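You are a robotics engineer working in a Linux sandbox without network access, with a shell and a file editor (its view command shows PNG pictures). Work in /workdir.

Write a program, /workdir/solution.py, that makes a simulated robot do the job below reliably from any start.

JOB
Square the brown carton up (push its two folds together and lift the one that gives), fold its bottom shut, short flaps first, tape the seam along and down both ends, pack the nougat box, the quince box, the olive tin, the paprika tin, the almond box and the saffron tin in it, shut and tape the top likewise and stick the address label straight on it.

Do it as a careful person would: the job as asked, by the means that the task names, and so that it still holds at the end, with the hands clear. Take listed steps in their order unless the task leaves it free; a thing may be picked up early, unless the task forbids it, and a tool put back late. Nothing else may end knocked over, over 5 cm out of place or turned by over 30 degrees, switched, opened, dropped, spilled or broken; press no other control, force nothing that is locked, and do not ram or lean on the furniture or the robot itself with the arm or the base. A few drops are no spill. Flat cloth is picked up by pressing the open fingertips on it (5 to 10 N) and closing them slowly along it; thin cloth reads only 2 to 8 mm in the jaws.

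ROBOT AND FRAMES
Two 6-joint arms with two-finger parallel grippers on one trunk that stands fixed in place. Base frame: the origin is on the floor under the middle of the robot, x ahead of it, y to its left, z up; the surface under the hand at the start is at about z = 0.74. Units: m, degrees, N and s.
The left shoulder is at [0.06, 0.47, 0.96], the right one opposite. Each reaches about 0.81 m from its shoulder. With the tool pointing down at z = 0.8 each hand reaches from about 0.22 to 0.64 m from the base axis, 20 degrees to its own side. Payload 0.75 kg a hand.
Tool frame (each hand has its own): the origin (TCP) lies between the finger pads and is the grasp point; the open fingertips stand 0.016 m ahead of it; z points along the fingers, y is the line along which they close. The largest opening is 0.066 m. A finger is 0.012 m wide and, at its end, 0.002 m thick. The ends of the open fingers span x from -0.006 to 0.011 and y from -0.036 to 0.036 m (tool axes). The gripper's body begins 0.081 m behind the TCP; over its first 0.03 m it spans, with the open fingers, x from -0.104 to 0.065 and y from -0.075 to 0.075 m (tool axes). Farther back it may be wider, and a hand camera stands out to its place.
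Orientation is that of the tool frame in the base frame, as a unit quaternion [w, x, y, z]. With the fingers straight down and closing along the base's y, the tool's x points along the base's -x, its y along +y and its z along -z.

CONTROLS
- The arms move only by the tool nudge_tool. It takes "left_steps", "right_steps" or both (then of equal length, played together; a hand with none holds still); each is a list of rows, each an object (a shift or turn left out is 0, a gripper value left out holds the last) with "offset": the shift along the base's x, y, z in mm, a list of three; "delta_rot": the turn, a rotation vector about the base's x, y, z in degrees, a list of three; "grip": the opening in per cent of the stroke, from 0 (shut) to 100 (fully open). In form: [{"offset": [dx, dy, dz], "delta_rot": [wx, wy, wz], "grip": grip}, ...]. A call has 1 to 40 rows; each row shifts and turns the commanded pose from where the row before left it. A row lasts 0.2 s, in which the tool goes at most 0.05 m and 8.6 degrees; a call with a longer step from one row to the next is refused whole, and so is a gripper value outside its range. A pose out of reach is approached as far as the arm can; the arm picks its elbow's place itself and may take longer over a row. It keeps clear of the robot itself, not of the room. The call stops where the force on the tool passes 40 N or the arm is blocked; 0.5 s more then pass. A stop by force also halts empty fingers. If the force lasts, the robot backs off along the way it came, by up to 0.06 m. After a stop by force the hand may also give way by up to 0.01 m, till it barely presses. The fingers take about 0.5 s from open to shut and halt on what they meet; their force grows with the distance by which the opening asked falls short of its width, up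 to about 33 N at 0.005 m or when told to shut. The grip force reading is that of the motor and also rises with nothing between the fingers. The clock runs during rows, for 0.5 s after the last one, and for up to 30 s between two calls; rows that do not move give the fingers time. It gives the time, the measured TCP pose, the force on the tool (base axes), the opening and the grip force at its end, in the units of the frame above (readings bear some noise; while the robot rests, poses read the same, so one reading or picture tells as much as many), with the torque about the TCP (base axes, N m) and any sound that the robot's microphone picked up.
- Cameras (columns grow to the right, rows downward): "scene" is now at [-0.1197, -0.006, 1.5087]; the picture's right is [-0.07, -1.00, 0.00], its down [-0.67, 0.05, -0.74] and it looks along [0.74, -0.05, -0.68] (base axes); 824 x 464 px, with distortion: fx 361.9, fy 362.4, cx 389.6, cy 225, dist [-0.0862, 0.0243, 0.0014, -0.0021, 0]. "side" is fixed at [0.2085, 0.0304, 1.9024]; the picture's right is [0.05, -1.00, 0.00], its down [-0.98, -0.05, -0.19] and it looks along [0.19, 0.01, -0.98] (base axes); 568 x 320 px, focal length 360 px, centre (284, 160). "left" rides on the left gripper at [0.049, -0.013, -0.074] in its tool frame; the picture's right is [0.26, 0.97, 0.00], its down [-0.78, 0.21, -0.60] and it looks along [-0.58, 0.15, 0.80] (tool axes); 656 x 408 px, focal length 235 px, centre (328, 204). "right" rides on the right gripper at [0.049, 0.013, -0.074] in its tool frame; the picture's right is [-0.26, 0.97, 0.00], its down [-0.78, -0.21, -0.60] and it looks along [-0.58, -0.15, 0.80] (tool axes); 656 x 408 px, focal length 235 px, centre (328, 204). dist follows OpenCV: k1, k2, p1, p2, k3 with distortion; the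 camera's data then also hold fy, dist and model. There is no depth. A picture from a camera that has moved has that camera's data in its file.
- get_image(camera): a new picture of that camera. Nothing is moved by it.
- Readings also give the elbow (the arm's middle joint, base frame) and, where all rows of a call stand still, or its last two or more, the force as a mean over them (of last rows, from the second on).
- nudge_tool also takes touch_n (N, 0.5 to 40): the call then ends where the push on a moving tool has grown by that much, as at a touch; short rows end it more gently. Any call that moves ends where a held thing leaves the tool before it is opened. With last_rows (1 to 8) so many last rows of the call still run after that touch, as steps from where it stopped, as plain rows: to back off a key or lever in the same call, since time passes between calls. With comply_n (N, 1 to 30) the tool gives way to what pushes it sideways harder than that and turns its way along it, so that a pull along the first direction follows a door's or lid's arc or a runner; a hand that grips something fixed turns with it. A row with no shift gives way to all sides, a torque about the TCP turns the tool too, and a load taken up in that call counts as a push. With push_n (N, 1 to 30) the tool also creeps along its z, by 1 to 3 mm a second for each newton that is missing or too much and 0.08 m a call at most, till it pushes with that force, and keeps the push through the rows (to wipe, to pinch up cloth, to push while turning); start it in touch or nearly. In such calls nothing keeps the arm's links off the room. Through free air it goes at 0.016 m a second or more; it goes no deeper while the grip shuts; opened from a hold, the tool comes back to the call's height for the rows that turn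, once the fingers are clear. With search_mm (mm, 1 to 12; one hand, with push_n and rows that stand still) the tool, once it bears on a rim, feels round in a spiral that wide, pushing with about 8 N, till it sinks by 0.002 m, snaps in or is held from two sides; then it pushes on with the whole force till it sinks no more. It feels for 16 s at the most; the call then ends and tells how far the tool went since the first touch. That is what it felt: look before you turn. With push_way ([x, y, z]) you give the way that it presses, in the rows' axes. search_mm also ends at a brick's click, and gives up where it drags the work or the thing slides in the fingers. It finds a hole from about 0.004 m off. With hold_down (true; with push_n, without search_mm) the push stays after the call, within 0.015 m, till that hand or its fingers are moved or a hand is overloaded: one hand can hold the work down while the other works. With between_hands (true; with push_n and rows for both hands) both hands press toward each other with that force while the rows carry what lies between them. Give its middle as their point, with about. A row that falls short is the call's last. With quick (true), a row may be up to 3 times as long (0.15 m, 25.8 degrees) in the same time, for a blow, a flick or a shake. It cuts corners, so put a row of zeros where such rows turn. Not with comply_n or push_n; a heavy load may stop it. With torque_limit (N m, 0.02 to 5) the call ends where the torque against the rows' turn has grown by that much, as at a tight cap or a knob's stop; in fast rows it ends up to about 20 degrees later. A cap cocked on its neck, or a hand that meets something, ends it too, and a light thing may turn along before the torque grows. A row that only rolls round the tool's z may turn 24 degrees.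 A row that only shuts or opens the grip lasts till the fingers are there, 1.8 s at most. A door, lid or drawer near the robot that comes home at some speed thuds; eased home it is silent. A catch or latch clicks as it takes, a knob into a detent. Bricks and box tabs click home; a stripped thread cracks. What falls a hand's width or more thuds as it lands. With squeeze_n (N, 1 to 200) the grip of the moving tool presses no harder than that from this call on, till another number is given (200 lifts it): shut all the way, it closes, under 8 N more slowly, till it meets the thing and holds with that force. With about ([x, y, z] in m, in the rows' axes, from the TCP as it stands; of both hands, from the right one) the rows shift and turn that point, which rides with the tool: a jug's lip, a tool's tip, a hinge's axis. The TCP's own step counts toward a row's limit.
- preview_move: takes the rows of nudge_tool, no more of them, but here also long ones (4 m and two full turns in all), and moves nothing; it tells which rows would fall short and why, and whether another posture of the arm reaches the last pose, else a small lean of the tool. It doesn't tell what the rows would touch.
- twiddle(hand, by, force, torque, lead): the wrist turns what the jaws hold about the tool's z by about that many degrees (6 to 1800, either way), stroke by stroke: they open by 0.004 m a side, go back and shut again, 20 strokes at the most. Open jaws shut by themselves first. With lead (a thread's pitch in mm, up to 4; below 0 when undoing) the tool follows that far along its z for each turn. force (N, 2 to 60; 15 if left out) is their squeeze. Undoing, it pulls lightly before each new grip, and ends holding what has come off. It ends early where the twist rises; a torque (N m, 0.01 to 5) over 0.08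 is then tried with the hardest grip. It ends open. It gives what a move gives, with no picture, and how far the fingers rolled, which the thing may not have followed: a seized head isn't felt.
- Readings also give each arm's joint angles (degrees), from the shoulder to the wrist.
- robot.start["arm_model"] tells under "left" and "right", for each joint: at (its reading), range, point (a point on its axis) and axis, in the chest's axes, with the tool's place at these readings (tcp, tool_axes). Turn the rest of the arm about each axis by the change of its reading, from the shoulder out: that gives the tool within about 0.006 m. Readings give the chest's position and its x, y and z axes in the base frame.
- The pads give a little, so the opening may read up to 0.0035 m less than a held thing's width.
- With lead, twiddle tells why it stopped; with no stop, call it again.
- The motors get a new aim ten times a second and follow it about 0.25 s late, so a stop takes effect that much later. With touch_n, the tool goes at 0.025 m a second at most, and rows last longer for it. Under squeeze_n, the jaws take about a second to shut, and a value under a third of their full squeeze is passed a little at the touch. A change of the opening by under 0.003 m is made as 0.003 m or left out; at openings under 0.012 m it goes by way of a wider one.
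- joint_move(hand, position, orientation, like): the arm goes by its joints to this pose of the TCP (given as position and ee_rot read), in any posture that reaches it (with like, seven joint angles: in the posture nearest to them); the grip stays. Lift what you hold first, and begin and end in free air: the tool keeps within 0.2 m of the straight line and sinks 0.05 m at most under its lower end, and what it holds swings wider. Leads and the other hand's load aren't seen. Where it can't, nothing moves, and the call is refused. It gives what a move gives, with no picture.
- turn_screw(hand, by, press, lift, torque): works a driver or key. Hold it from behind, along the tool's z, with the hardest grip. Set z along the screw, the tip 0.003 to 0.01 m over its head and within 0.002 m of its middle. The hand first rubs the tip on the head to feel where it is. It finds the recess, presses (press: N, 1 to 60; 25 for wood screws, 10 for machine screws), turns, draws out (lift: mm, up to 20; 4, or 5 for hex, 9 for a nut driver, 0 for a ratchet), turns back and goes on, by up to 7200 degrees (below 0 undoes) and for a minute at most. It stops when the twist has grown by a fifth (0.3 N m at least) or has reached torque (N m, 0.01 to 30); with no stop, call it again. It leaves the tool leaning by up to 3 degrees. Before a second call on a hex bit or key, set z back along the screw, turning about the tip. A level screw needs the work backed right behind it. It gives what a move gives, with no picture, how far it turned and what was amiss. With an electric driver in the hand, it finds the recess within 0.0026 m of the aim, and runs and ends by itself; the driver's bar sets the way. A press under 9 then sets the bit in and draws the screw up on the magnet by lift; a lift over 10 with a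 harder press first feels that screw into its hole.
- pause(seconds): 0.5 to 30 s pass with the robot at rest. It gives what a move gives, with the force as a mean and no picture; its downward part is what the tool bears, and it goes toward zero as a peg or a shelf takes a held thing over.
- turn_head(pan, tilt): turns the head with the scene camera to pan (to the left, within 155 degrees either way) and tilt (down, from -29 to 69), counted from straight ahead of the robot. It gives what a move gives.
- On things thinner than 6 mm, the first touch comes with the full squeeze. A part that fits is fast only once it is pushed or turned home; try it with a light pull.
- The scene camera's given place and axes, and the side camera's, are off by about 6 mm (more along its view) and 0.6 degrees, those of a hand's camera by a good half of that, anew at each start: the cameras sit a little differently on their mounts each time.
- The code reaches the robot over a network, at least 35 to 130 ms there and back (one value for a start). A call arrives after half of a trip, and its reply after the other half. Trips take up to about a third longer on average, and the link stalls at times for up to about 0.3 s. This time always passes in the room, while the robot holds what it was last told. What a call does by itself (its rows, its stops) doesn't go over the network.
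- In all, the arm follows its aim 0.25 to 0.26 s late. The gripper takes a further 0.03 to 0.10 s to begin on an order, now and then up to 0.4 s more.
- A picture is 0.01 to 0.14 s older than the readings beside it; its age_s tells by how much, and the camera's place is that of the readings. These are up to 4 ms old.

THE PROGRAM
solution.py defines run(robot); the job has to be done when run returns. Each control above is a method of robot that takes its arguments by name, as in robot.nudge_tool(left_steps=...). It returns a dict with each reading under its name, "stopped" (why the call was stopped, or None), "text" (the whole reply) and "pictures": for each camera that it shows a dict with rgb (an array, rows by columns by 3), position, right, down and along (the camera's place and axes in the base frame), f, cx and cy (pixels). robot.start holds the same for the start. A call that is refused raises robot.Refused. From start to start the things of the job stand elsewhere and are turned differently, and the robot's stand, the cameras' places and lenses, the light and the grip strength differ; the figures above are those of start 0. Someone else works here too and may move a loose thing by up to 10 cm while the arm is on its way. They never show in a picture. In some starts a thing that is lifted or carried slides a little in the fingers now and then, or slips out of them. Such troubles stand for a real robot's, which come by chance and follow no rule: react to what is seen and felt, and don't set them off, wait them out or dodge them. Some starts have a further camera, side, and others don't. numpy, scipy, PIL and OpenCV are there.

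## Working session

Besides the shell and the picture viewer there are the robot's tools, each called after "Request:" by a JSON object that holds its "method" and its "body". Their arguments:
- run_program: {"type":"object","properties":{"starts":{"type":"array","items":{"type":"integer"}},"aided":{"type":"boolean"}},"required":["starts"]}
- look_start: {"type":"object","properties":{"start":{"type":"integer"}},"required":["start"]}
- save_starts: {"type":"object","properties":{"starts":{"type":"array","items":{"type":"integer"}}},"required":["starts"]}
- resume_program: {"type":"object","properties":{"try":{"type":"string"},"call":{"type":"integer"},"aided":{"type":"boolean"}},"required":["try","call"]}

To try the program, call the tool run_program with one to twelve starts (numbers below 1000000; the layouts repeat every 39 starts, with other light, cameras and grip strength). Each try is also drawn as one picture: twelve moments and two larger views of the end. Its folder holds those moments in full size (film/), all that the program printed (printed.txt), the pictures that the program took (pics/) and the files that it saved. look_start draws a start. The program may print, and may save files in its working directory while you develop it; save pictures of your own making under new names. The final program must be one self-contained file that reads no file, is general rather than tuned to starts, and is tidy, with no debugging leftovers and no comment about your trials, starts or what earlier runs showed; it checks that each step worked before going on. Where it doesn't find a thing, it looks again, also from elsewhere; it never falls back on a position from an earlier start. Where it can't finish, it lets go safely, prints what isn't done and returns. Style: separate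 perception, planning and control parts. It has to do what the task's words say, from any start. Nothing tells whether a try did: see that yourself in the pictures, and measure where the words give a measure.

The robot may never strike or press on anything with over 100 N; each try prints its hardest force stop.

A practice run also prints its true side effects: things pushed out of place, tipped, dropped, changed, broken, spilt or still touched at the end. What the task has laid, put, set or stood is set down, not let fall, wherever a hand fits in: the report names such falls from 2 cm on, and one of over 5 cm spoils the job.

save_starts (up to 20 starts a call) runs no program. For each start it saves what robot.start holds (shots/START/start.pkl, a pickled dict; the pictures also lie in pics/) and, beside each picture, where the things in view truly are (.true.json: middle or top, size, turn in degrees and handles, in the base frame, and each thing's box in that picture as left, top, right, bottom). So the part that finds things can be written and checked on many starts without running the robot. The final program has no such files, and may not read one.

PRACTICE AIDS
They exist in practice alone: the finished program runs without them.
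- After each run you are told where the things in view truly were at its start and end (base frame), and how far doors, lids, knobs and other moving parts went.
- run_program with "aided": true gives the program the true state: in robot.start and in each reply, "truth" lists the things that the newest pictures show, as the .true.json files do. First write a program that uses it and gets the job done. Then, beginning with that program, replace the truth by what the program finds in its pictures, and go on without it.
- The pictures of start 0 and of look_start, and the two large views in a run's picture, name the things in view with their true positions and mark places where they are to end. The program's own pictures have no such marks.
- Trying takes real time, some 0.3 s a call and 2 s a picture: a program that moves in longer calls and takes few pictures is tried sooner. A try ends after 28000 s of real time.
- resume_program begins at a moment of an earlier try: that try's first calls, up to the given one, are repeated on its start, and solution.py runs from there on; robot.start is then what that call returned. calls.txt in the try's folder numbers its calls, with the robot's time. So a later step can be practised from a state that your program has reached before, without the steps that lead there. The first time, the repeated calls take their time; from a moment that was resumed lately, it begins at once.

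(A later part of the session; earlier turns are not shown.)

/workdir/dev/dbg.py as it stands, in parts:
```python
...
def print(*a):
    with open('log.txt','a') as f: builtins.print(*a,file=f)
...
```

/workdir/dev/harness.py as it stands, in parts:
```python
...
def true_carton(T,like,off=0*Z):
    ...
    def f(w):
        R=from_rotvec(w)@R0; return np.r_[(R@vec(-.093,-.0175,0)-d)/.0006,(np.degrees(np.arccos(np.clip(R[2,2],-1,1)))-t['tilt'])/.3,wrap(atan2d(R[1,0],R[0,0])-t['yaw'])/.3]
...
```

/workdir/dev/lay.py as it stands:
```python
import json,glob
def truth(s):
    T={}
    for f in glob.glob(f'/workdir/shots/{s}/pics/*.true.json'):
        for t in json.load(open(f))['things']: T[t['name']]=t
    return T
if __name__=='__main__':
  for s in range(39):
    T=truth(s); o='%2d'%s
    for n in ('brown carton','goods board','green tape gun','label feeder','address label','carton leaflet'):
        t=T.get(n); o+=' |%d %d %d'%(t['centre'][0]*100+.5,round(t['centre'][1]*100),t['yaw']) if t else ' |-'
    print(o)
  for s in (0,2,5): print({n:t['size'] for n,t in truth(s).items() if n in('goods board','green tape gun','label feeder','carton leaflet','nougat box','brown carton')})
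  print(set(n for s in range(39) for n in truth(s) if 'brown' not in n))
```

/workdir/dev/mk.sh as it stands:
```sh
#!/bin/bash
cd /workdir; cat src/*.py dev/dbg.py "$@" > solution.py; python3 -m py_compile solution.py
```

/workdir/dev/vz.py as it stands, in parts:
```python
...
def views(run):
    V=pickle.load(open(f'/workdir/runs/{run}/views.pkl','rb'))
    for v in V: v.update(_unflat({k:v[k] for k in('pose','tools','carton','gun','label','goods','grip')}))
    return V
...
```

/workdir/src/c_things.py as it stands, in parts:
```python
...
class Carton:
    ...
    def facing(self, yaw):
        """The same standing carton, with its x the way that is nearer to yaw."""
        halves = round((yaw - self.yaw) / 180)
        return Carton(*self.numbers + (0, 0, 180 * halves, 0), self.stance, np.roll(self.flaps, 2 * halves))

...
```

```bash
cd /workdir && export PYTHONPATH=dev:tmp:$PYTHONPATH OMP_NUM_THREADS=1 && cat > tmp/k10.py <<'E'
from vz import *
import glob
from multiprocessing import Pool
def one(d):
    r=os.path.basename(d); o=''; V=views(r)
    for i,v in enumerate(V):
        if v['name']=='scene' and v['by'][:2]==['see_carton','see_carton'] and v['by'][2]=='fold_short_flaps' or v['by'][:2]==['see_carton','fold_short_flaps']:
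            e=V[i+1]['carton'] if i+1<len(V) else None; t=true_carton(v['T'],v['carton'],v['off'])
            if e and t: e=e.facing(t.yaw); o+=' %d%s c%.1f(%+.1f) '%(v['n'],t.stance[:2],t.corner,e.corner-t.corner)+' '.join('%.0f(%+.0f)'%(t.flaps[s],e.flaps[s]-t.flaps[s]) if t.seen[s] else '?%.0f'%e.flaps[s] for s in (0,2))
    return r[9:]+o
for o in Pool().map(one,sorted(glob.glob('runs/096_*')+glob.glob('runs/101_*'))): print(o)
E
python3 tmp/k10.py
```

```text
100 118on c89.4(-0.2) 84(+3) 86(+3)
101 114on c88.2(+0.0) 84(+0) 83(+1) 390up c90.9(+0.0) ?85 ?84
90 99on c88.5(-0.1) 84(+3) 83(+1)
91 100on c89.1(+0.2) 86(+2) 86(+2)
92 99on c89.3(-0.2) 84(+5) 85(+3)
93 120on c88.9(-0.0) ?83 86(+2)
94 118on c89.7(+0.0) 85(-1) 77(-1) 134on c89.6(-0.2) 85(-1) 86(-2)
95 100on c88.2(-0.7) 86(+6) 86(-1)
96 98on c89.0(-0.2) 84(+2) 85(-0) 381up c92.8(+0.1) ?85 ?67 397up c92.8(+0.1) ?85 ?80
97 114on c90.4(+0.1) 86(+2) 84(+3)
98 99on c88.6(-0.1) 84(+4) 84(+1)
99 100on c89.4(+0.0) 84(+1) 85(+2)
102 100on c89.2(-0.0) 86(-2) 86(-2)
103 121on c90.6(-0.0) 84(+3) 85(+2)
104 99on c89.3(+0.2) 86(+0) 83(+0) 348up c90.0(-0.1) ?84 ?84
105 116on c90.0(+0.3) 86(+4) 78(+3)
106 100on c88.8(+0.0) 84(+6) 84(+3)
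107 113on c90.4(+0.3) 85(-1) 78(+1)
108 116on c91.2(-0.1) 85(+3) 84(+4) 365up c91.0(-0.4) ?84 ?84
109
110 139on c91.1(-0.1) 86(+3) 84(+4)
111 114on c89.2(+0.0) 84(+3) 84(+3)
112 184on c89.3(-0.1) 78(+1) 83(+4)
113
```

```bash
cd /workdir && wc -l src/*.py dev/*.py && cat mk.sh && cat src/g_job.py
```

```text
   212 src/a_base.py
   344 src/b_vision.py
   409 src/c_things.py
    90 src/d_eyes.py
   687 src/e_plan.py
   253 src/f_ctrl.py
   795 src/g_job.py
    13 dev/ana.py
    59 dev/calfit.py
    27 dev/camfit.py
    12 dev/crop.py
    95 dev/dbg.py
    64 dev/dry.py
     0 dev/dry_extra.py
     5 dev/ed.py
    10 dev/extra.py
   149 dev/harness.py
    36 dev/kin.py
    14 dev/lay.py
    35 dev/lib0.py
    85 dev/lib1.py
    43 dev/mock.py
    13 dev/mont.py
     5 dev/st.py
    19 dev/top.py
    36 dev/vis0.py
    52 dev/vz.py
  3562 total
#!/bin/bash
# mk.sh "UNTIL=..;RESUME=('run',call);TRUTH=..;VERBOSE=.."
cd /workdir; (cat src/*.py dev/harness.py; echo "UNTIL=99;RESUME=None;TRUTH=1;VERBOSE=1"; echo "$1") > solution.py; python3 -m pyflakes solution.py 2>/dev/null | grep -v "imported but\|redefinition" ; python3 -c "compile(open('solution.py').read(),'s','exec')"


# ======================================================================================
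# Control: moving about, looking, and keeping track of the things
# ======================================================================================

SURE = 0.45
MOVED = 0.015
TAPE_SHOWS = 0.04


class Slipped(Failure):
    """A thing no longer sits in the hand as it should."""


class Worker:
    """The robot with its eyes, and what it knows of the room."""

    def __init__(self, robot):
        self.robot, self.body, self.eyes, self.room = robot, Body(robot), Eyes(robot.start), Room()
        self.arms = self.body.arms
        self.loads, self.taken = dict.fromkeys(HANDS), dict.fromkeys(HANDS)
        self.carton = self.gun = self.gun_found = self.label = None
        self.grip = GUN_GRIP
        self.goods, self.piles, self.overview = {}, dict(EMPTY), None

    def balls(self, hand):
        arm = self.arms[hand]
        return arm_balls(hand, arm.q + arm.zero, arm.opening, self.loads[hand])

    def gap_at(self, hand, but=(), opening=None):
        """A function that tells how much room a list of postures of this arm has."""
        other, opening = self.balls(OTHER[hand]), self.arms[hand].opening if opening is None else opening

        def gap(postures):
            balls = np.concatenate([arm_balls(hand, q, opening, self.loads[hand]) for q in postures])
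            return min(self.room.gaps(balls, but).min(), 1 if OTHER[hand] in but else between(balls, other).min())
        return gap

    def go_to(self, hand, q, opening=None, **options):
        """Takes an arm round everything to this posture."""
        arm = self.arms[hand]
        gap_at = self.gap_at(hand, opening=max(arm.opening, opening or 0))
        for _ in range(3):
            way = route(hand, arm.wanted + arm.zero, q, gap_at)
            if self.carrying(self.body.travel({hand: way}, grip=None if opening is None else {hand: opening}, **options)):
                return
        raise Failure(f"the {hand} arm is held up on its way")

    def park(self, *hands):
        for hand in hands:
            self.go_to(hand, PARK[hand])

    def approach(self, hand, strokes, opening=None, flips=(False,), but=()):
        """Takes the hand to the start of the best of these strokes; returns which that is."""
        gap_at = self.gap_at(hand, ("carton", "table", *but), opening)
        margin, index, q = best_stroke(hand, strokes, gap_at, self.arms[hand].q, flips)
        if margin < -25:
            raise Failure(f"the {hand} hand has no room to work")
        self.go_to(hand, q, opening)
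        return index

    def line_up(self, plan, see, openings, flips=None, but=()):
        """Takes the hands to where their strokes begin, and looks whether the thing is still in its place.

        plan() gives the strokes that each hand may choose from; see() tells how far the thing has moved.
        """
        for _ in range(4):
            ways = plan()
            chosen = {h: self.approach(h, strokes, openings[h], (flips or {}).get(h, (False,)), (*ways, *but))
                      for h, strokes in ways.items()}
            if see() < MOVED:
                return {h: strokes[chosen[h]] for h, strokes in plan().items()}
        raise Failure("the thing does not stay in its place")

    def follow(self, strokes, first=0, last=None, **options):
        """Goes through some stops of each hand's stroke; False if the hands were held up."""
        stops = {h: stroke[first:last] for h, stroke in strokes.items()}
        return self.carrying(self.body.move({h: [pose for pose, _ in s] for h, s in stops.items()},
                                            {h: [push for _, push in s] for h, s in stops.items()}, **options))

    def carrying(self, outcome):
        """Passes the outcome of a move on, unless a hand has lost its load in it."""
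        for hand, arm in self.arms.items():
            if self.loads[hand] is not None and (arm.opening < 0.012 or not outcome and self.body.grip(hand, 0) < 0.012):
                self.loads[hand] = self.taken[hand] = None
                raise Slipped(f"the {hand} hand has lost what it held")
        return outcome

    def work(self, strokes, first=0, last=None, step=0.008, **options):
        """Likewise, in touch with something."""
        return self.follow(strokes, first, last, step=step, free=False, **options)

    def back_off(self, hand, *offsets):
        """The hand stops pressing and goes through these offsets from where it is."""
        return self.follow({hand: [stop(self.arms[hand].goal + offset) for offset in (0 * Z, *offsets)]}, step=0.015)

    def grasp(self, strokes, force, load=None):
        """Shuts the hand on a thing, at stop 2 of its stroke."""
        (hand, stroke), = strokes.items()
        self.body.grip(hand, 0, squeeze_n=force)
        self.loads[hand], self.taken[hand] = load, stroke

    def release(self, hand, opening):
        self.loads[hand] = self.taken[hand] = None
        self.body.grip(hand, opening)

    def let_go(self):
        """Puts back what the hands hold, and takes them out of the way."""
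        for hand in reversed(HANDS):
            with contextlib.suppress(Failure, self.robot.Refused):
                self.back_off(hand, Z * 0.04)
            with contextlib.suppress(Failure, self.robot.Refused):
                if self.taken[hand]:
                    strokes = {hand: self.taken[hand][::-1]}
                    self.approach(hand, [strokes[hand]], flips=(False, True), but=set(self.room.things) - {"platform"})
                    self.work(strokes, 1, -2)
                    self.release(hand, self.arms[hand].opening + 0.014)
                    self.follow(strokes, -2)
                self.park(hand)

    def hold(self, seconds):
        self.body.take(self.robot.pause(seconds=seconds))

    def look(self, name="scene", hiding=HANDS):
        picture = self.robot.get_image(camera=name)["pictures"][name]
        read = {h: arm.q for h, arm in self.arms.items()}
        return self.eyes.view(name, picture, read, np.concatenate([self.balls(h) for h in hiding]))

    def look_closely(self, hand, points, height=0.2, offsets=(0.05, 0.12), aside=0):
        """A picture of these points by the hand's camera."""
        postures = viewpoints(hand, self.eyes.mounts[hand], np.atleast_2d(points), (height, height + 0.05), offsets,
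                              self.gap_at(hand), aside)
        if not postures:
            raise Failure(f"the {hand} camera finds no place to look from")
        self.go_to(hand, min(postures, key=lambda q: norm(q - self.arms[hand].q)), rest=1)
        return self.look(hand)

    def idle_hand(self):
        return min(HANDS, key=lambda h: norm(self.arms[h].push) + bool(self.taken[h]))

    def seek(self, name, find, view, hand, middle):
        """What find makes of the view or, if that is not sure, of what the hand sees from above."""
        thing, score = find(view)
        for height in (0.33, 0.24):
            if score < SURE:
                thing, score = max((thing, score), find(self.look_closely(hand, middle, height)), key=lambda item: item[1])
        if score < SURE / 2:
            raise Failure(f"the {name} is not to be seen")
        return thing

    def note_carton(self, carton):
        self.carton, self.room.things["carton"] = carton, carton.parts()

    def note_gun(self, gun):
        self.gun, self.room.things["gun"] = gun, whole_gun(gun)

    def note_feeder(self, parts):
        self.label, self.room.things["feeder"] = parts[0], parts

    def note_goods(self, name, box):
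        self.goods[name], self.room.things[name] = box, [box]

    def see_carton(self, flaps=None, radius=0.02):
        """Looks at the carton; returns how far it is from where it was expected."""
        expected, view = self.carton, self.look()
        carton, backing = find_carton(expected, view, radius, flaps)
        if backing < SURE:
            carton, backing = max((carton, backing), find_carton(expected, view, 0.13, flaps), key=lambda item: item[1])
        if backing < SURE / 2:
            carton = self.seek("carton", lambda v: find_carton(expected, v, 0.13, flaps), self.look(), self.idle_hand(), expected.middle)
        self.note_carton(carton)
        return carton.gap(expected)

    def see_which(self, *expected):
        """Notes the carton as the first of these that the picture bears out about as well as any."""
        view = self.look()
        for radius in (0.04, 0.15):
            found = [find_carton(guess, view, radius) for guess in expected]
            best = max(backing for _, backing in found)
            if best > 0.75:
                break
        self.note_carton(next(carton for carton, backing in found if backing > best - 0.05))
        return self.carton

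    def see_lying_carton(self):
        self.note_carton(find_lying_carton(self.carton, self.look())[0])

    def see_gun(self):
        expected = self.gun @ GUN_CENTRE
        gun, score = find_gun(self.look(), expected, 0.13)
        if norm(gun @ GUN_CENTRE - expected) < 0.025 or score < SURE:
            return 0
        self.note_gun(gun)
        self.see_gun_closely()
        return norm(gun @ GUN_CENTRE - expected)

    def see_gun_closely(self):
        for _ in range(3):
            middle, view = self.gun @ GUN_CENTRE, self.look_closely("right", self.gun @ GUN_BALLS[:, :3], 0.22)
            gun, backing = gun_close_up(self.gun, view)
            if backing > SURE:
                return self.note_gun(gun)
            self.park("right")
            self.note_gun(self.seek("tape gun", lambda v: find_gun(v, middle, 0.2), self.look(), "right", middle))

    def goods_but(self, name):
        return [box for other, box in self.goods.items() if other != name]

    def see_goods(self, name):
        expected = self.goods[name]
        box, score = box_close_up(expected, self.look("left"), self.goods_but(name))
        if score < SURE:
            box, score = find_goods(name, self.look(), expected.pose.p, 0.15, expected.pose.p[2] - expected.half[2],
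                                    2 * expected.half)
        self.note_goods(name, box)
        return norm(box.pose.p - expected.pose.p) + 0.0005 * abs(wrap(yaw_of(box.pose) - yaw_of(expected.pose), 180))

    def see_feeder_closely(self):
        middle = self.label.pose.p
        view = self.look_closely("right", middle, 0.2)
        self.note_feeder(self.seek("label feeder", lambda v: find_feeder([v], middle, 0.13), view, "right", middle))

    def see_feeder(self):
        parts, backing = feeder_close_up(self.label, self.look("right"))
        if backing < SURE:
            self.see_feeder_closely()
            return MOVED
        self.note_feeder(parts)
        return 0

    def see_gun_in_hand(self, on_lid=False):
        """Notes how the gun sits in the jaws now; raises Slipped if it cannot be worked with like that."""
        arm = self.arms["right"]
        gun, score = find_held_gun(arm.pose @ self.grip.inverse(), self.grip.p, self.look(hiding=("left",)), self.carton.parts())
        if score > 0.5:
            gap = gun.p[2] - self.carton.top[2] - ROLLER
            self.grip = (gun - Z * min(gap, 0.004) * on_lid).inverse() @ arm.pose
        if self.grip.p[2] > GUN_GRIP.p[2] + 0.014 or self.grip.gap(GUN_GRIP)[1] > 16:
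            raise Slipped("the tape gun has slid in the hand")


# ======================================================================================
# Control: the steps of the job
# ======================================================================================

def one_way(strokes):
    return {hand: [stroke] for hand, stroke in strokes.items()}


def both(value):
    return dict.fromkeys(HANDS, value)


class Job(Worker):
    """Each step checks its own result, and raises Failure if it cannot be had."""

    def survey(self):
        """Finds the things, and from the flat carton the errors of cameras and joints."""
        self.room.things["unknown"] = [block((0, -1, 0), (1, 1, 0.82))]
        self.park(*HANDS)
        self.body.take(self.robot.turn_head(pan=0, tilt=52))
        view = self.look()
        for _ in range(3):
            carton = self.seek("flat carton", find_flat_carton, view, "left", vec(0.42, 0.05, TABLE))
            views = [view] + [v for hand in HANDS for v in self.look_around(hand, carton.middle)] + [self.look()]
            view = views[-1]
            if norm(find_flat_carton(view)[0].middle - carton.middle) < 0.004:
                break
        carton, _ = self.eyes.calibrate(carton, views)
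        turned = by_its_creases(carton, views)
        self.note_carton(carton if turned is carton else self.eyes.calibrate(turned, views)[0])
        for hand in HANDS:
            self.arms[hand].zero = self.eyes.zero(hand)
        self.find_the_rest(self.look())
        del self.room.things["unknown"]
        self.see_gun_closely()
        self.gun_found, self.room.gun_home = self.gun, gun_place(self.room, self.gun)
        if self.room.gun_home is not self.gun:
            with contextlib.suppress(Slipped):
                self.take_gun()
            self.put_gun_back()
        self.park(*HANDS)

    def look_around(self, hand, target):
        postures = viewpoints(hand, self.eyes.mounts[hand], target[None], (0.26, 0.34), (0.08, 0.2), self.gap_at(hand))
        views = []
        for q in shortest_tour(self.arms[hand].q, self.eyes.telling_postures(hand, postures[::len(postures) // 60 or 1], 8)):
            self.go_to(hand, q, rest=1)
            views.append(self.look(hand))
        self.park(hand)
        return views

    def find_the_rest(self, view):
        leaflet, score = find_leaflet(view)
        if score > 0.6:
            self.room.things["leaflet"] = leaflet
        board = self.room.things["board"] = self.seek("board", find_board, view, "left", vec(0.48, 0.38, TABLE))
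        middle = board[0].pose.p
        for name in GOODS:
            self.note_goods(name, self.seek(name, lambda v: find_goods(name, v, middle, 0.17, TABLE + BOARD[2]), view, "left", middle))
        middle = vec(0.43, -0.28, TABLE)
< truncated lines 335-507 >
...g_flaps(self):
        """Leaves the left hand holding both down."""
        for _ in range(4):
            self.bring_to(taping_station, 33)
            self.fold_long_flaps(90)
            self.note_carton(self.carton.with_flaps(dict.fromkeys(range(4), 90)))
            self.span_long_flaps()
            self.back_off("right", Z * 0.05 - self.carton.w * 0.04, Z * 0.08 - self.carton.w * 0.1)
            self.see_carton()
            miss = self.arms["left"].pose.p - spanning(self.carton)[-1][0].p
            if abs(miss @ self.carton.w) < 0.012 and miss[2] < 0.006:
                return
            self.let_flaps_back()
            self.park(*HANDS)
            self.see_carton(dict.fromkeys((LEFT, RIGHT), (-10, 90)), 0.04)
            if self.carton.stance == ON_FLAPS:
                self.true_up(1.6)
        raise Failure("the long flaps do not shut")

    def let_flaps_back(self):
        left, rest = self.arms["left"].goal, sprung_back(self.carton)
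        self.follow({"left": [stop(left + flap_arc(self.carton, a) + Z * 0.02 * (a < rest)) for a in (70, rest + 10, rest - 15)]},
                    step=0.012)
        self.note_carton(self.carton.with_flaps({LEFT: rest + 5}))

    def span_long_flaps(self):
        """The left hand takes both flaps over."""
        self.let_flaps_back()
        strokes = {"left": spanning(self.carton)}
        self.approach("left", [strokes["left"]], 0.066, but=("right",))
        self.follow(strokes, 1, 2)
        self.body.settle("left")
        self.work(strokes, 2)
        self.note_carton(self.carton.with_flaps({LEFT: 90}))

    def take_gun(self):
        strokes = self.line_up(lambda: {"right": [fetching_gun(self.gun, GUN_GRIP)]}, self.see_gun, {"right": 0.036},
                               {"right": (False, True)}, ("gun",))
        self.follow(strokes, 1, 2)
        self.body.settle("right")
        self.follow(strokes, 2, 3, step=0.012)
        self.body.settle("right")
        self.grasp(strokes, 200, GUN_LOAD)
        self.grip = GUN_GRIP - X * GUN_SAG
        del self.room.things["gun"]
        self.work(strokes, 3, step=0.02)

    def put_gun_down(self):
        """Lays the gun in its place, if it is still in the hand, and looks where it lies."""
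        arm = self.arms["right"]
        with contextlib.suppress(Slipped):
            if self.loads["right"] is not None:
                strokes = {"right": fetching_gun(self.room.gun_home, self.grip + X * GUN_SAG)[::-1]}
                self.approach("right", [strokes["right"]], flips=(False, True))
                self.follow(strokes, 1, 2)
                self.body.settle("right")
                self.work(strokes, 2, 4, step=0.006)
        gun = arm.pose @ self.grip.inverse()
        self.note_gun(lying_gun((*(gun @ GUN_CENTRE)[:2], yaw_of(gun))))
        self.release("right", 0.036)
        self.follow({"right": [stop(arm.goal - arm.goal.R[:, 2] * back + Z * up) for back, up in ((0.035, 0), (0.06, 0.03))]})
        self.see_gun_closely()

    def put_gun_back(self):
        for _ in range(4):
            self.put_gun_down()
            if gun_gap(self.gun, self.room.gun_home) < 0.4 and gun_gap(self.gun, self.gun_found) < 0.88:
                return self.park("right")
            with contextlib.suppress(Slipped):
                self.take_gun()
        raise Failure("the tape gun does not come back to its place")

    def roll(self, leg, lead=0, step=0.008):
        holding = self.arms["left"].pose.p
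        self.work({"right": taping(self.carton, self.grip, leg, lead=lead)}, step=step)
        if norm(self.arms["left"].pose.p - holding) > 0.012:
            raise Slipped("the carton has given way under the tape gun")

    def steer(self, leg):
        """Puts the roller where this leg ends, however the gun has moved in the jaws."""
        for _ in range(3):
            self.see_gun_in_hand()
            end = taping(self.carton, self.grip, leg)[-1:]
            if norm((end[0][0] @ self.grip.inverse()).p - (self.arms["right"].pose @ self.grip.inverse()).p) < 0.006:
                return
            self.work({"right": end})

    def press_on(self, legs, way, force):
        """Leads the roller into an end of the carton, so that the wrist feels it all along; returns how far it is led."""
        arm, lead = self.arms["right"], 0.009
        free, lever = arm.twist, cross((arm.pose @ self.grip.inverse()).p - arm.pose.p, way) @ arm.pose.R[:, 2]
        for leg in legs:
            for _ in range(4):
                self.roll(leg, lead)
                lack = force - (free - arm.twist) / lever
                if -2.5 < lack < 0.8 or lack > 0 and lead > 0.018:
                    break
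                lead += np.clip(lack / 350, -0.004, 0.005)
        return lead

    def ready_gun(self):
        """Brings the gun over the far end, with a new grip if it slides on the way."""
        for _ in range(5):
            try:
                self.take_gun()
                self.approach("right", [taping(self.carton, self.grip, *TAPING)], but=("left",))
                self.body.settle("right")
                return self.steer("over the far end")
            except Slipped:
                self.put_gun_down()
        raise Failure("the tape gun does not stay in the hand")

    def lay_tape(self):
        """One strip, without lifting the roller."""
        self.roll("behind the far end", step=0.015)
        self.steer("behind the far end")
        self.roll("up the far end", self.press_on(["onto the far end"], -self.carton.u, 4.6))
        self.roll("to the left hand")
        self.see_gun_in_hand(True)
        self.pin()
        for leg in ("past the middle", "to the near edge"):
            self.roll(leg)
            self.see_gun_in_hand(True)
        self.roll("round the near edge")
        self.steer("round the near edge")
        self.press_on([("near end", depth) for depth in NEAR_DEPTHS], self.carton.u, 3.6)
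        self.roll("off", step=0.015)

    def tape(self):
        for _ in range(4):
            self.ready_gun()
            try:
                self.lay_tape()
            except Slipped:
                with contextlib.suppress(Slipped):
                    self.lift_gun_off()
            self.back_off("left", self.carton.w * 0.04 + Z * 0.04)
            self.park("left")
            self.put_gun_back()
            self.see_carton(radius=0.04)
            if self.is_taped():
                return
            self.see_carton(dict.fromkeys((LEFT, RIGHT), (10, 90)), 0.04)
            self.shut_long_flaps()
        raise Failure("the tape does not take")

    def lift_gun_off(self):
        roller = (self.arms["right"].pose @ self.grip.inverse()).p - self.carton.top
        out = self.carton.u * np.sign(roller @ self.carton.u) * 0.012 * (roller[2] < 0)
        self.back_off("right", out, out + Z * (0.06 - roller[2]))

    def is_taped(self):
        c, view = self.carton, self.look()
        if min(tape_on_lid(c, view), tape_on_end(c, view, NEAR)) < TAPE_SHOWS:
            return False
        view = self.look_closely("left", c.top + c.u * 0.109 - Z * 0.025, 0.08, (0.02, 0.05), c.u * 0.14 + c.w * 0.07)
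        self.park("left")
        return tape_on_end(c, view, FAR) > TAPE_SHOWS

    def pin(self):
        """The left hand makes way for the tape gun."""
        left = self.arms["left"].goal
        self.follow({"left": [stop(left), stop(left + Z * 0.015 + self.carton.w * 0.03), pinning(self.carton)[0]]})
        self.body.grip("left", 0.012)
        self.see_carton()
        self.work({"left": pinning(self.carton)}, 1)

    def turn_over(self):
        for _ in range(3):
            self.bring_to(packing_station, 33)
            goal = packing_station(self.room, self.carton)
            strokes = self.line_up(lambda: one_way(turning_over(self.carton, goal)), self.see_carton,
                                   {"left": 0.066, "right": 0}, {"left": (True,)})
            self.follow(strokes, 1, 2)
            self.body.settle(*HANDS)
            self.work(strokes, 2, 4, step=0.004)
            self.work(strokes, 4, -3, step=0.012, turn=5)
            self.follow(strokes, -3)
            self.park(*HANDS)
            if self.see_which(Carton(*goal.numbers[:3], 180 - self.carton.corner, UPRIGHT), self.carton).stance == UPRIGHT:
                return self.see_carton(dict.fromkeys(range(4), (-24, 24)))
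        raise Failure("the carton does not turn over")

    def splay(self):
        strokes = self.line_up(lambda: {h: [splaying(self.carton, h)] for h in HANDS}, self.see_carton, both(0.03))
        self.follow(strokes, 1, 2)
        self.body.settle(*HANDS)
        self.work(strokes, 2, 11)
        self.body.insist(*HANDS)
        self.hold(4)
        self.work(strokes, 11, -1, step=0.012)
        self.follow(strokes, -1)
        self.note_carton(self.carton.with_flaps({LEFT: -73, RIGHT: -73}))
        self.park(*HANDS)
        self.see_carton({LEFT: (-110, 20), RIGHT: (-110, 20)})

    def take_goods(self, name):
        width = 2 * self.goods[name].half[1]
        strokes = self.line_up(lambda: {"left": picking(name, self.goods[name])}, lambda: self.see_goods(name),
                               {"left": min(width + 0.018, 0.066)}, but=(name,))
        self.follow(strokes, 1, 2)
        self.body.settle("left")
        self.follow(strokes, 2, 3, step=0.012)
        self.grasp(strokes, 10, goods_load(name, self.goods[name].half))
        del self.room.things[name]
        self.follow(strokes, 3, step=0.02)

    def stow(self, name):
        half, arm = self.goods[name].half, self.arms["left"]
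        for _ in range(3):
            strokes = self.line_up(lambda: {"left": [stowing(name, half, self.carton, self.piles)]}, self.see_carton, {"left": None})
            self.body.settle("left")
            self.follow(strokes, 1, 2, step=0.02)
            self.work(strokes, 2, 4, step=0.01)
            if norm(arm.pose.p - strokes["left"][3][0].p) < 0.012 or arm.pose.p[2] < self.carton.top[2] - 0.025:
                self.release("left", 2 * half[1] + 0.008)
                self.follow(strokes, 4, step=0.02)
                self.piles[spot_for(name, half, self.piles)] += 2 * half[2]
                return
            self.follow(strokes, 5, step=0.02)
        raise Failure(f"the {name} does not go in")

    def find_dropped(self, name):
        """It may have come to lie on any face; returns whether that is outside the carton."""
        self.park("left")
        before, self.overview, box, middle = self.overview, self.look(), self.goods[name], self.carton.middle
        place = find_moved_goods(name, box, self.overview, before, (box.pose.p + middle) / 2)
        point = vec(*place[:2], TABLE + BOARD[2])
        if Box(self.carton.pose, (LENGTH / 2, WIDTH / 2, HEIGHT / 2)).distance(point[None])[0] > 0.005:
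            foot = TABLE + BOARD[2] * (self.room.things["board"][0].distance(point[None])[0] < 0.002)
            self.note_goods(name, lying_box(2 * box.half, foot)(place)[0])
            views = [self.look_closely("left", point, 0.17, (0.02, 0.05), Y * side) for side in (0.08, -0.08)]
            box, score = box_on_any_face(name, place, foot, views, self.goods_but(name))
            if score > SURE - 0.05:
                self.note_goods(name, box)
                return True
        self.seek(name, lambda v: find_goods(name, v, middle, 0.09, TABLE + 0.015), self.overview, "left", middle)
        self.room.things.pop(name, None)
        return False

    def pack(self, name):
        for _ in range(6):
            try:
                self.take_goods(name)
                return self.stow(name)
            except Slipped:
                if not self.find_dropped(name):
                    return
        raise Failure(f"the {name} does not stay in the hand")

    def pack_all(self):
        self.splay()
        self.overview = self.look()
        for name in GOODS:
            self.pack(name)
            del self.goods[name]
        self.park("left")

    def shut_top(self):
        self.fold_short_flaps()
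        self.raise_long_flaps()
        self.shut_long_flaps()

    def take_label(self):
        """Returns how the label lies in the hand: which side is up, and how far it is turned."""
        self.see_feeder_closely()
        for _ in range(4):
            strokes = self.line_up(lambda: {"right": peeling(self.label)}, self.see_feeder, {"right": 0.03},
                                   {"right": (False, True)}, ("feeder",))
            self.follow(strokes, 1, 2)
            self.body.settle("right")
            self.follow(strokes, 2, 3, step=0.01)
            self.body.settle("right")
            tool = self.arms["right"].pose
            self.grasp(strokes, 200)
            self.work(strokes, 3, 4, step=0.006)
            self.follow(strokes, 4, step=0.015)
            self.park("right")
            if not is_white(self.look(), self.label.pose @ (X * 0.02)):
                return np.sign(tool.R[2, 1]), atan2d(tool.R[1, 2], tool.R[0, 2]) - yaw_of(self.label.pose)
            self.release("right", 0.03)
        raise Failure("the label does not come off")

    def stick_label(self):
        side, skew = self.take_label()
        strokes = self.line_up(lambda: {"right": laying(self.carton, side, skew)}, self.see_carton, {"right": None},
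                               {"right": (False, True)})
        self.follow(strokes, 1, 2)
        self.body.settle("right")
        self.work(strokes, 2, 6, step=0.005)
        self.approach("left", [dabbing(self.carton, 0.02)], 0.02, but=("right",))
        self.work({"left": dabbing(self.carton, 0.02)}, 1, 4, step=0.005)
        self.release("right", 0.008)
        self.work(strokes, 6, 7, step=0.005)
        self.follow(strokes, 7)
        self.work({"left": dabbing(self.carton, 0.02)}, 4)
        for along in (-0.03, -0.018, 0.008, 0.03):
            self.work({"left": dabbing(self.carton, along)}, 1)
        self.back_off("left", Z * 0.03)
        self.park(*HANDS)
        if not is_white(self.look(), self.carton.top + self.carton.w * LABEL_ASIDE + self.carton.u * 0.01):
            raise Failure("the label is not on the lid")

    def steps(self):
        return [("finding the things", self.survey), ("squaring the carton up", self.square_up),
                ("standing it bottom up", self.stand_up), ("folding the bottom shut", self.shut_bottom),
                ("taping the bottom", self.tape), ("turning the carton over", self.turn_over),
                ("packing the goods", self.pack_all), ("folding the top shut", self.shut_top),
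                ("taping the top", self.tape), ("sticking the label on", self.stick_label)]


def run(robot):
    job = Job(robot)
    steps = job.steps()
    try:
        while steps:
            steps[0][1]()
            del steps[0]
    except (Failure, robot.Refused) as failure:
        job.let_go()
        print(f"Stopped because {failure}. Not done: {', '.join(name for name, _ in steps)}.")
```

```bash
cd /workdir && sed -n 330,512p src/g_job.py
```

```text
            else:
                self.take_folds()
            self.overbend(15)
            self.see_lying_carton()
            if self.carton.corner > 85:
                return
        raise Failure("the carton does not stay square")

    def pop_open(self):
        strokes = self.line_up(lambda: one_way(popping(self.carton)), self.see_carton, both(0.066))
        self.follow(strokes, 1, 2)
        self.body.settle(*HANDS)
        self.follow(strokes, 2, 3)
        self.work(strokes, 3, 5, step=0.005)
        span = norm(self.arms["left"].pose.p - self.arms["right"].pose.p)
        for i in range(5, len(strokes["left"])):
            self.work(strokes, i, i + 1, step=0.005)
            if norm(self.arms["left"].pose.p - self.arms["right"].pose.p) < span - 0.008:
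                break
        self.work(squeezing(self.carton, [(35, 0.003, 6), (45, 0.003, 5)]), turn=3)

    def take_folds(self):
        def plan():
            strokes = squeezing(self.carton, [(self.carton.corner, lead, 0) for lead in (-0.025, 0.002)])
            return {hand: [led_in(stroke, Z * 0.05)] for hand, stroke in strokes.items()}

        self.work(self.line_up(plan, self.see_carton, both(0.066)), 1)

    def overbend(self, seconds):
        """Holds the carton well past square, so that it springs back to square."""
        start = max(55, self.carton.corner)
        self.work(squeezing(self.carton, [(a, 0.002, 3) for a in np.linspace(start, 138, 9)]), step=0.012, turn=4)
        self.hold(seconds)
        back = squeezing(self.carton, [(a, 0.003, 0) for a in np.linspace(125, start + 10, 6)] + [(start, 0, 0), (start, -0.02, 0)])
        self.work(back, step=0.012, turn=4)
        self.body.move({hand: self.arms[hand].goal + Z * 0.1 for hand in HANDS})
        self.note_carton(Carton(*(self.carton.middle - self.carton.u * 0.02 * cosd(self.carton.corner))[:2], self.carton.yaw, 90, LYING))
        self.park(*HANDS)

    def stand_up(self):
        """Stands the carton with its bottom up."""
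        for _ in range(3):
            lying, goal = self.carton, folding_place(self.room, self.carton)
            strokes = self.line_up(lambda: {"right": standing_up(self.carton, goal)}, self.see_carton, {"right": 0.04})
            self.follow(strokes, 1, 2, step=0.015)
            self.work(strokes, 2, 3, step=0.005, grip={"right": 0}, rest=2)
            self.work(strokes, 3, -1, step=0.03)
            self.body.grip("right", 0.03)
            self.follow(strokes, -1)
            self.note_carton(goal)
            self.park("right")
            if self.see_which(goal, lying).stance == ON_FLAPS:
                return
        raise Failure("the carton does not stand")

    def shift(self, goal):
        """Slides the empty carton along by a raised flap."""
        strokes = self.line_up(lambda: {"left": shifting(self.carton, goal)}, self.see_carton, {"left": 0.03})
        self.follow(strokes, 1, 2)
        self.body.grip("left", 0, squeeze_n=200)
        self.work(strokes, 2, -1, step=0.015)
        self.body.grip("left", 0.03)
        self.follow(strokes, -1)

    def clasp(self, goal):
        strokes = self.line_up(lambda: {h: clasping(self.carton, goal, h) for h in HANDS}, self.see_carton, both(0.048),
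                               both((False, True)))
        self.follow(strokes, 1, 2)
        self.body.settle(*HANDS)
        self.work(strokes, 2, -2, turn=2)
        self.follow(strokes, -2)

    def bring_to(self, place, yaw):
        """Slides the standing carton till it is where this planner wants it, its x pointing about this way."""
        for _ in range(3):
            self.note_carton(self.carton.facing(yaw))
            goal = self.carton.moved(place(self.room, self.carton).numbers[:3])
            if self.carton.gap(goal) < 0.012:
                return
            (self.shift if goal.stance == ON_FLAPS and min(goal.flaps[[LEFT, RIGHT]]) < 15 else self.clasp)(goal)
            self.note_carton(goal)
            self.park(*HANDS)
            self.see_carton(radius=0.04)

    def true_up(self, tolerance):
        """The flaps pass one another only if the walls stand square."""
        beyond, lack = 4.5, 0
        for _ in range(5):
            if abs(SQUARE - self.carton.corner) < tolerance:
                return
            self.bring_to(folding_place, -90)
            before, lack = lack, SQUARE - self.carton.corner
            if before:
                beyond = min(beyond + abs(lack), 40) if lack * before > 0 else 1
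            strokes = self.line_up(lambda: {h: truing(self.carton, h, beyond) for h in HANDS}, self.see_carton, both(0.046),
                                   both((False, True)))
            self.follow(strokes, 1, 2)
            self.body.settle(*HANDS)
            self.work(strokes, 2, 4, step=0.005)
            self.follow(strokes, 4)
            self.park(*HANDS)
            self.see_which(*(self.carton.opened(corner) for corner in (90, 82, self.carton.corner)))

    def fold_short_flaps(self):
        bottom = self.carton.stance == ON_FLAPS
        for _ in range(4):
            if bottom:
                self.true_up(1.2)
                self.bring_to(folding_place, -90)
            strokes = self.line_up(lambda: {h: [overfolding(self.carton, h, short_side(self.carton, h))] for h in HANDS},
                                   self.see_carton, both(0.03 * bottom))
            self.follow(strokes, 1, 2)
            self.body.settle(*HANDS)
            self.work(strokes, 2, 9, step=0.006)
            self.body.insist(*HANDS)
            self.hold(15)
            self.work(strokes, 9, -1, step=0.01)
            self.follow(strokes, -1)
            self.park(*HANDS)
            self.see_which(*(self.carton.with_flaps({FAR: far, NEAR: near}) for far in (83, 0) for near in (83, 0)),
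                           *(self.carton.opened(corner) for corner in (60, 75) if bottom))
            self.see_carton({FAR: (-20, 92), NEAR: (-20, 92)})
            if min(self.carton.flaps[[FAR, NEAR]]) > SHUT_ENOUGH:
                return
        raise Failure("the short flaps do not stay folded")

    def shut_bottom(self):
        self.fold_short_flaps()
        self.shut_long_flaps()

    def fold_long_flaps(self, last):
        strokes = self.line_up(lambda: {h: closing(self.carton, h, last) for h in HANDS}, self.see_carton, both(0))
        self.follow(strokes, 1, 3)
        self.body.settle(*HANDS)
        self.work(strokes, 3)

    def raise_long_flaps(self):
        for _ in range(3):
            self.fold_long_flaps(RAISED)
            self.note_carton(self.carton.with_flaps({LEFT: 7, RIGHT: 7}))
            self.park(*HANDS)
            self.see_carton(dict.fromkeys((LEFT, RIGHT), (-90, 30)), 0.04)
            if min(self.carton.flaps[[LEFT, RIGHT]]) > -35:
                return

    def shut_long_flaps(self):
        """Leaves the left hand holding both down."""
        for _ in range(4):
            self.bring_to(taping_station, 33)
            self.fold_long_flaps(90)
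            self.note_carton(self.carton.with_flaps(dict.fromkeys(range(4), 90)))
            self.span_long_flaps()
            self.back_off("right", Z * 0.05 - self.carton.w * 0.04, Z * 0.08 - self.carton.w * 0.1)
            self.see_carton()
            miss = self.arms["left"].pose.p - spanning(self.carton)[-1][0].p
            if abs(miss @ self.carton.w) < 0.012 and miss[2] < 0.006:
                return
            self.let_flaps_back()
            self.park(*HANDS)
            self.see_carton(dict.fromkeys((LEFT, RIGHT), (-10, 90)), 0.04)
            if self.carton.stance == ON_FLAPS:
                self.true_up(1.6)
        raise Failure("the long flaps do not shut")

    def let_flaps_back(self):
        left, rest = self.arms["left"].goal, sprung_back(self.carton)
        self.follow({"left": [stop(left + flap_arc(self.carton, a) + Z * 0.02 * (a < rest)) for a in (70, rest + 10, rest - 15)]},
                    step=0.012)
        self.note_carton(self.carton.with_flaps({LEFT: rest + 5}))

    def span_long_flaps(self):
        """The left hand takes both flaps over."""
        self.let_flaps_back()
        strokes = {"left": spanning(self.carton)}
        self.approach("left", [strokes["left"]], 0.066, but=("right",))
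        self.follow(strokes, 1, 2)
        self.body.settle("left")
        self.work(strokes, 2)
        self.note_carton(self.carton.with_flaps({LEFT: 90}))

    def take_gun(self):
        strokes = self.line_up(lambda: {"right": [fetching_gun(self.gun, GUN_GRIP)]}, self.see_gun, {"right": 0.036},
                               {"right": (False, True)}, ("gun",))
```

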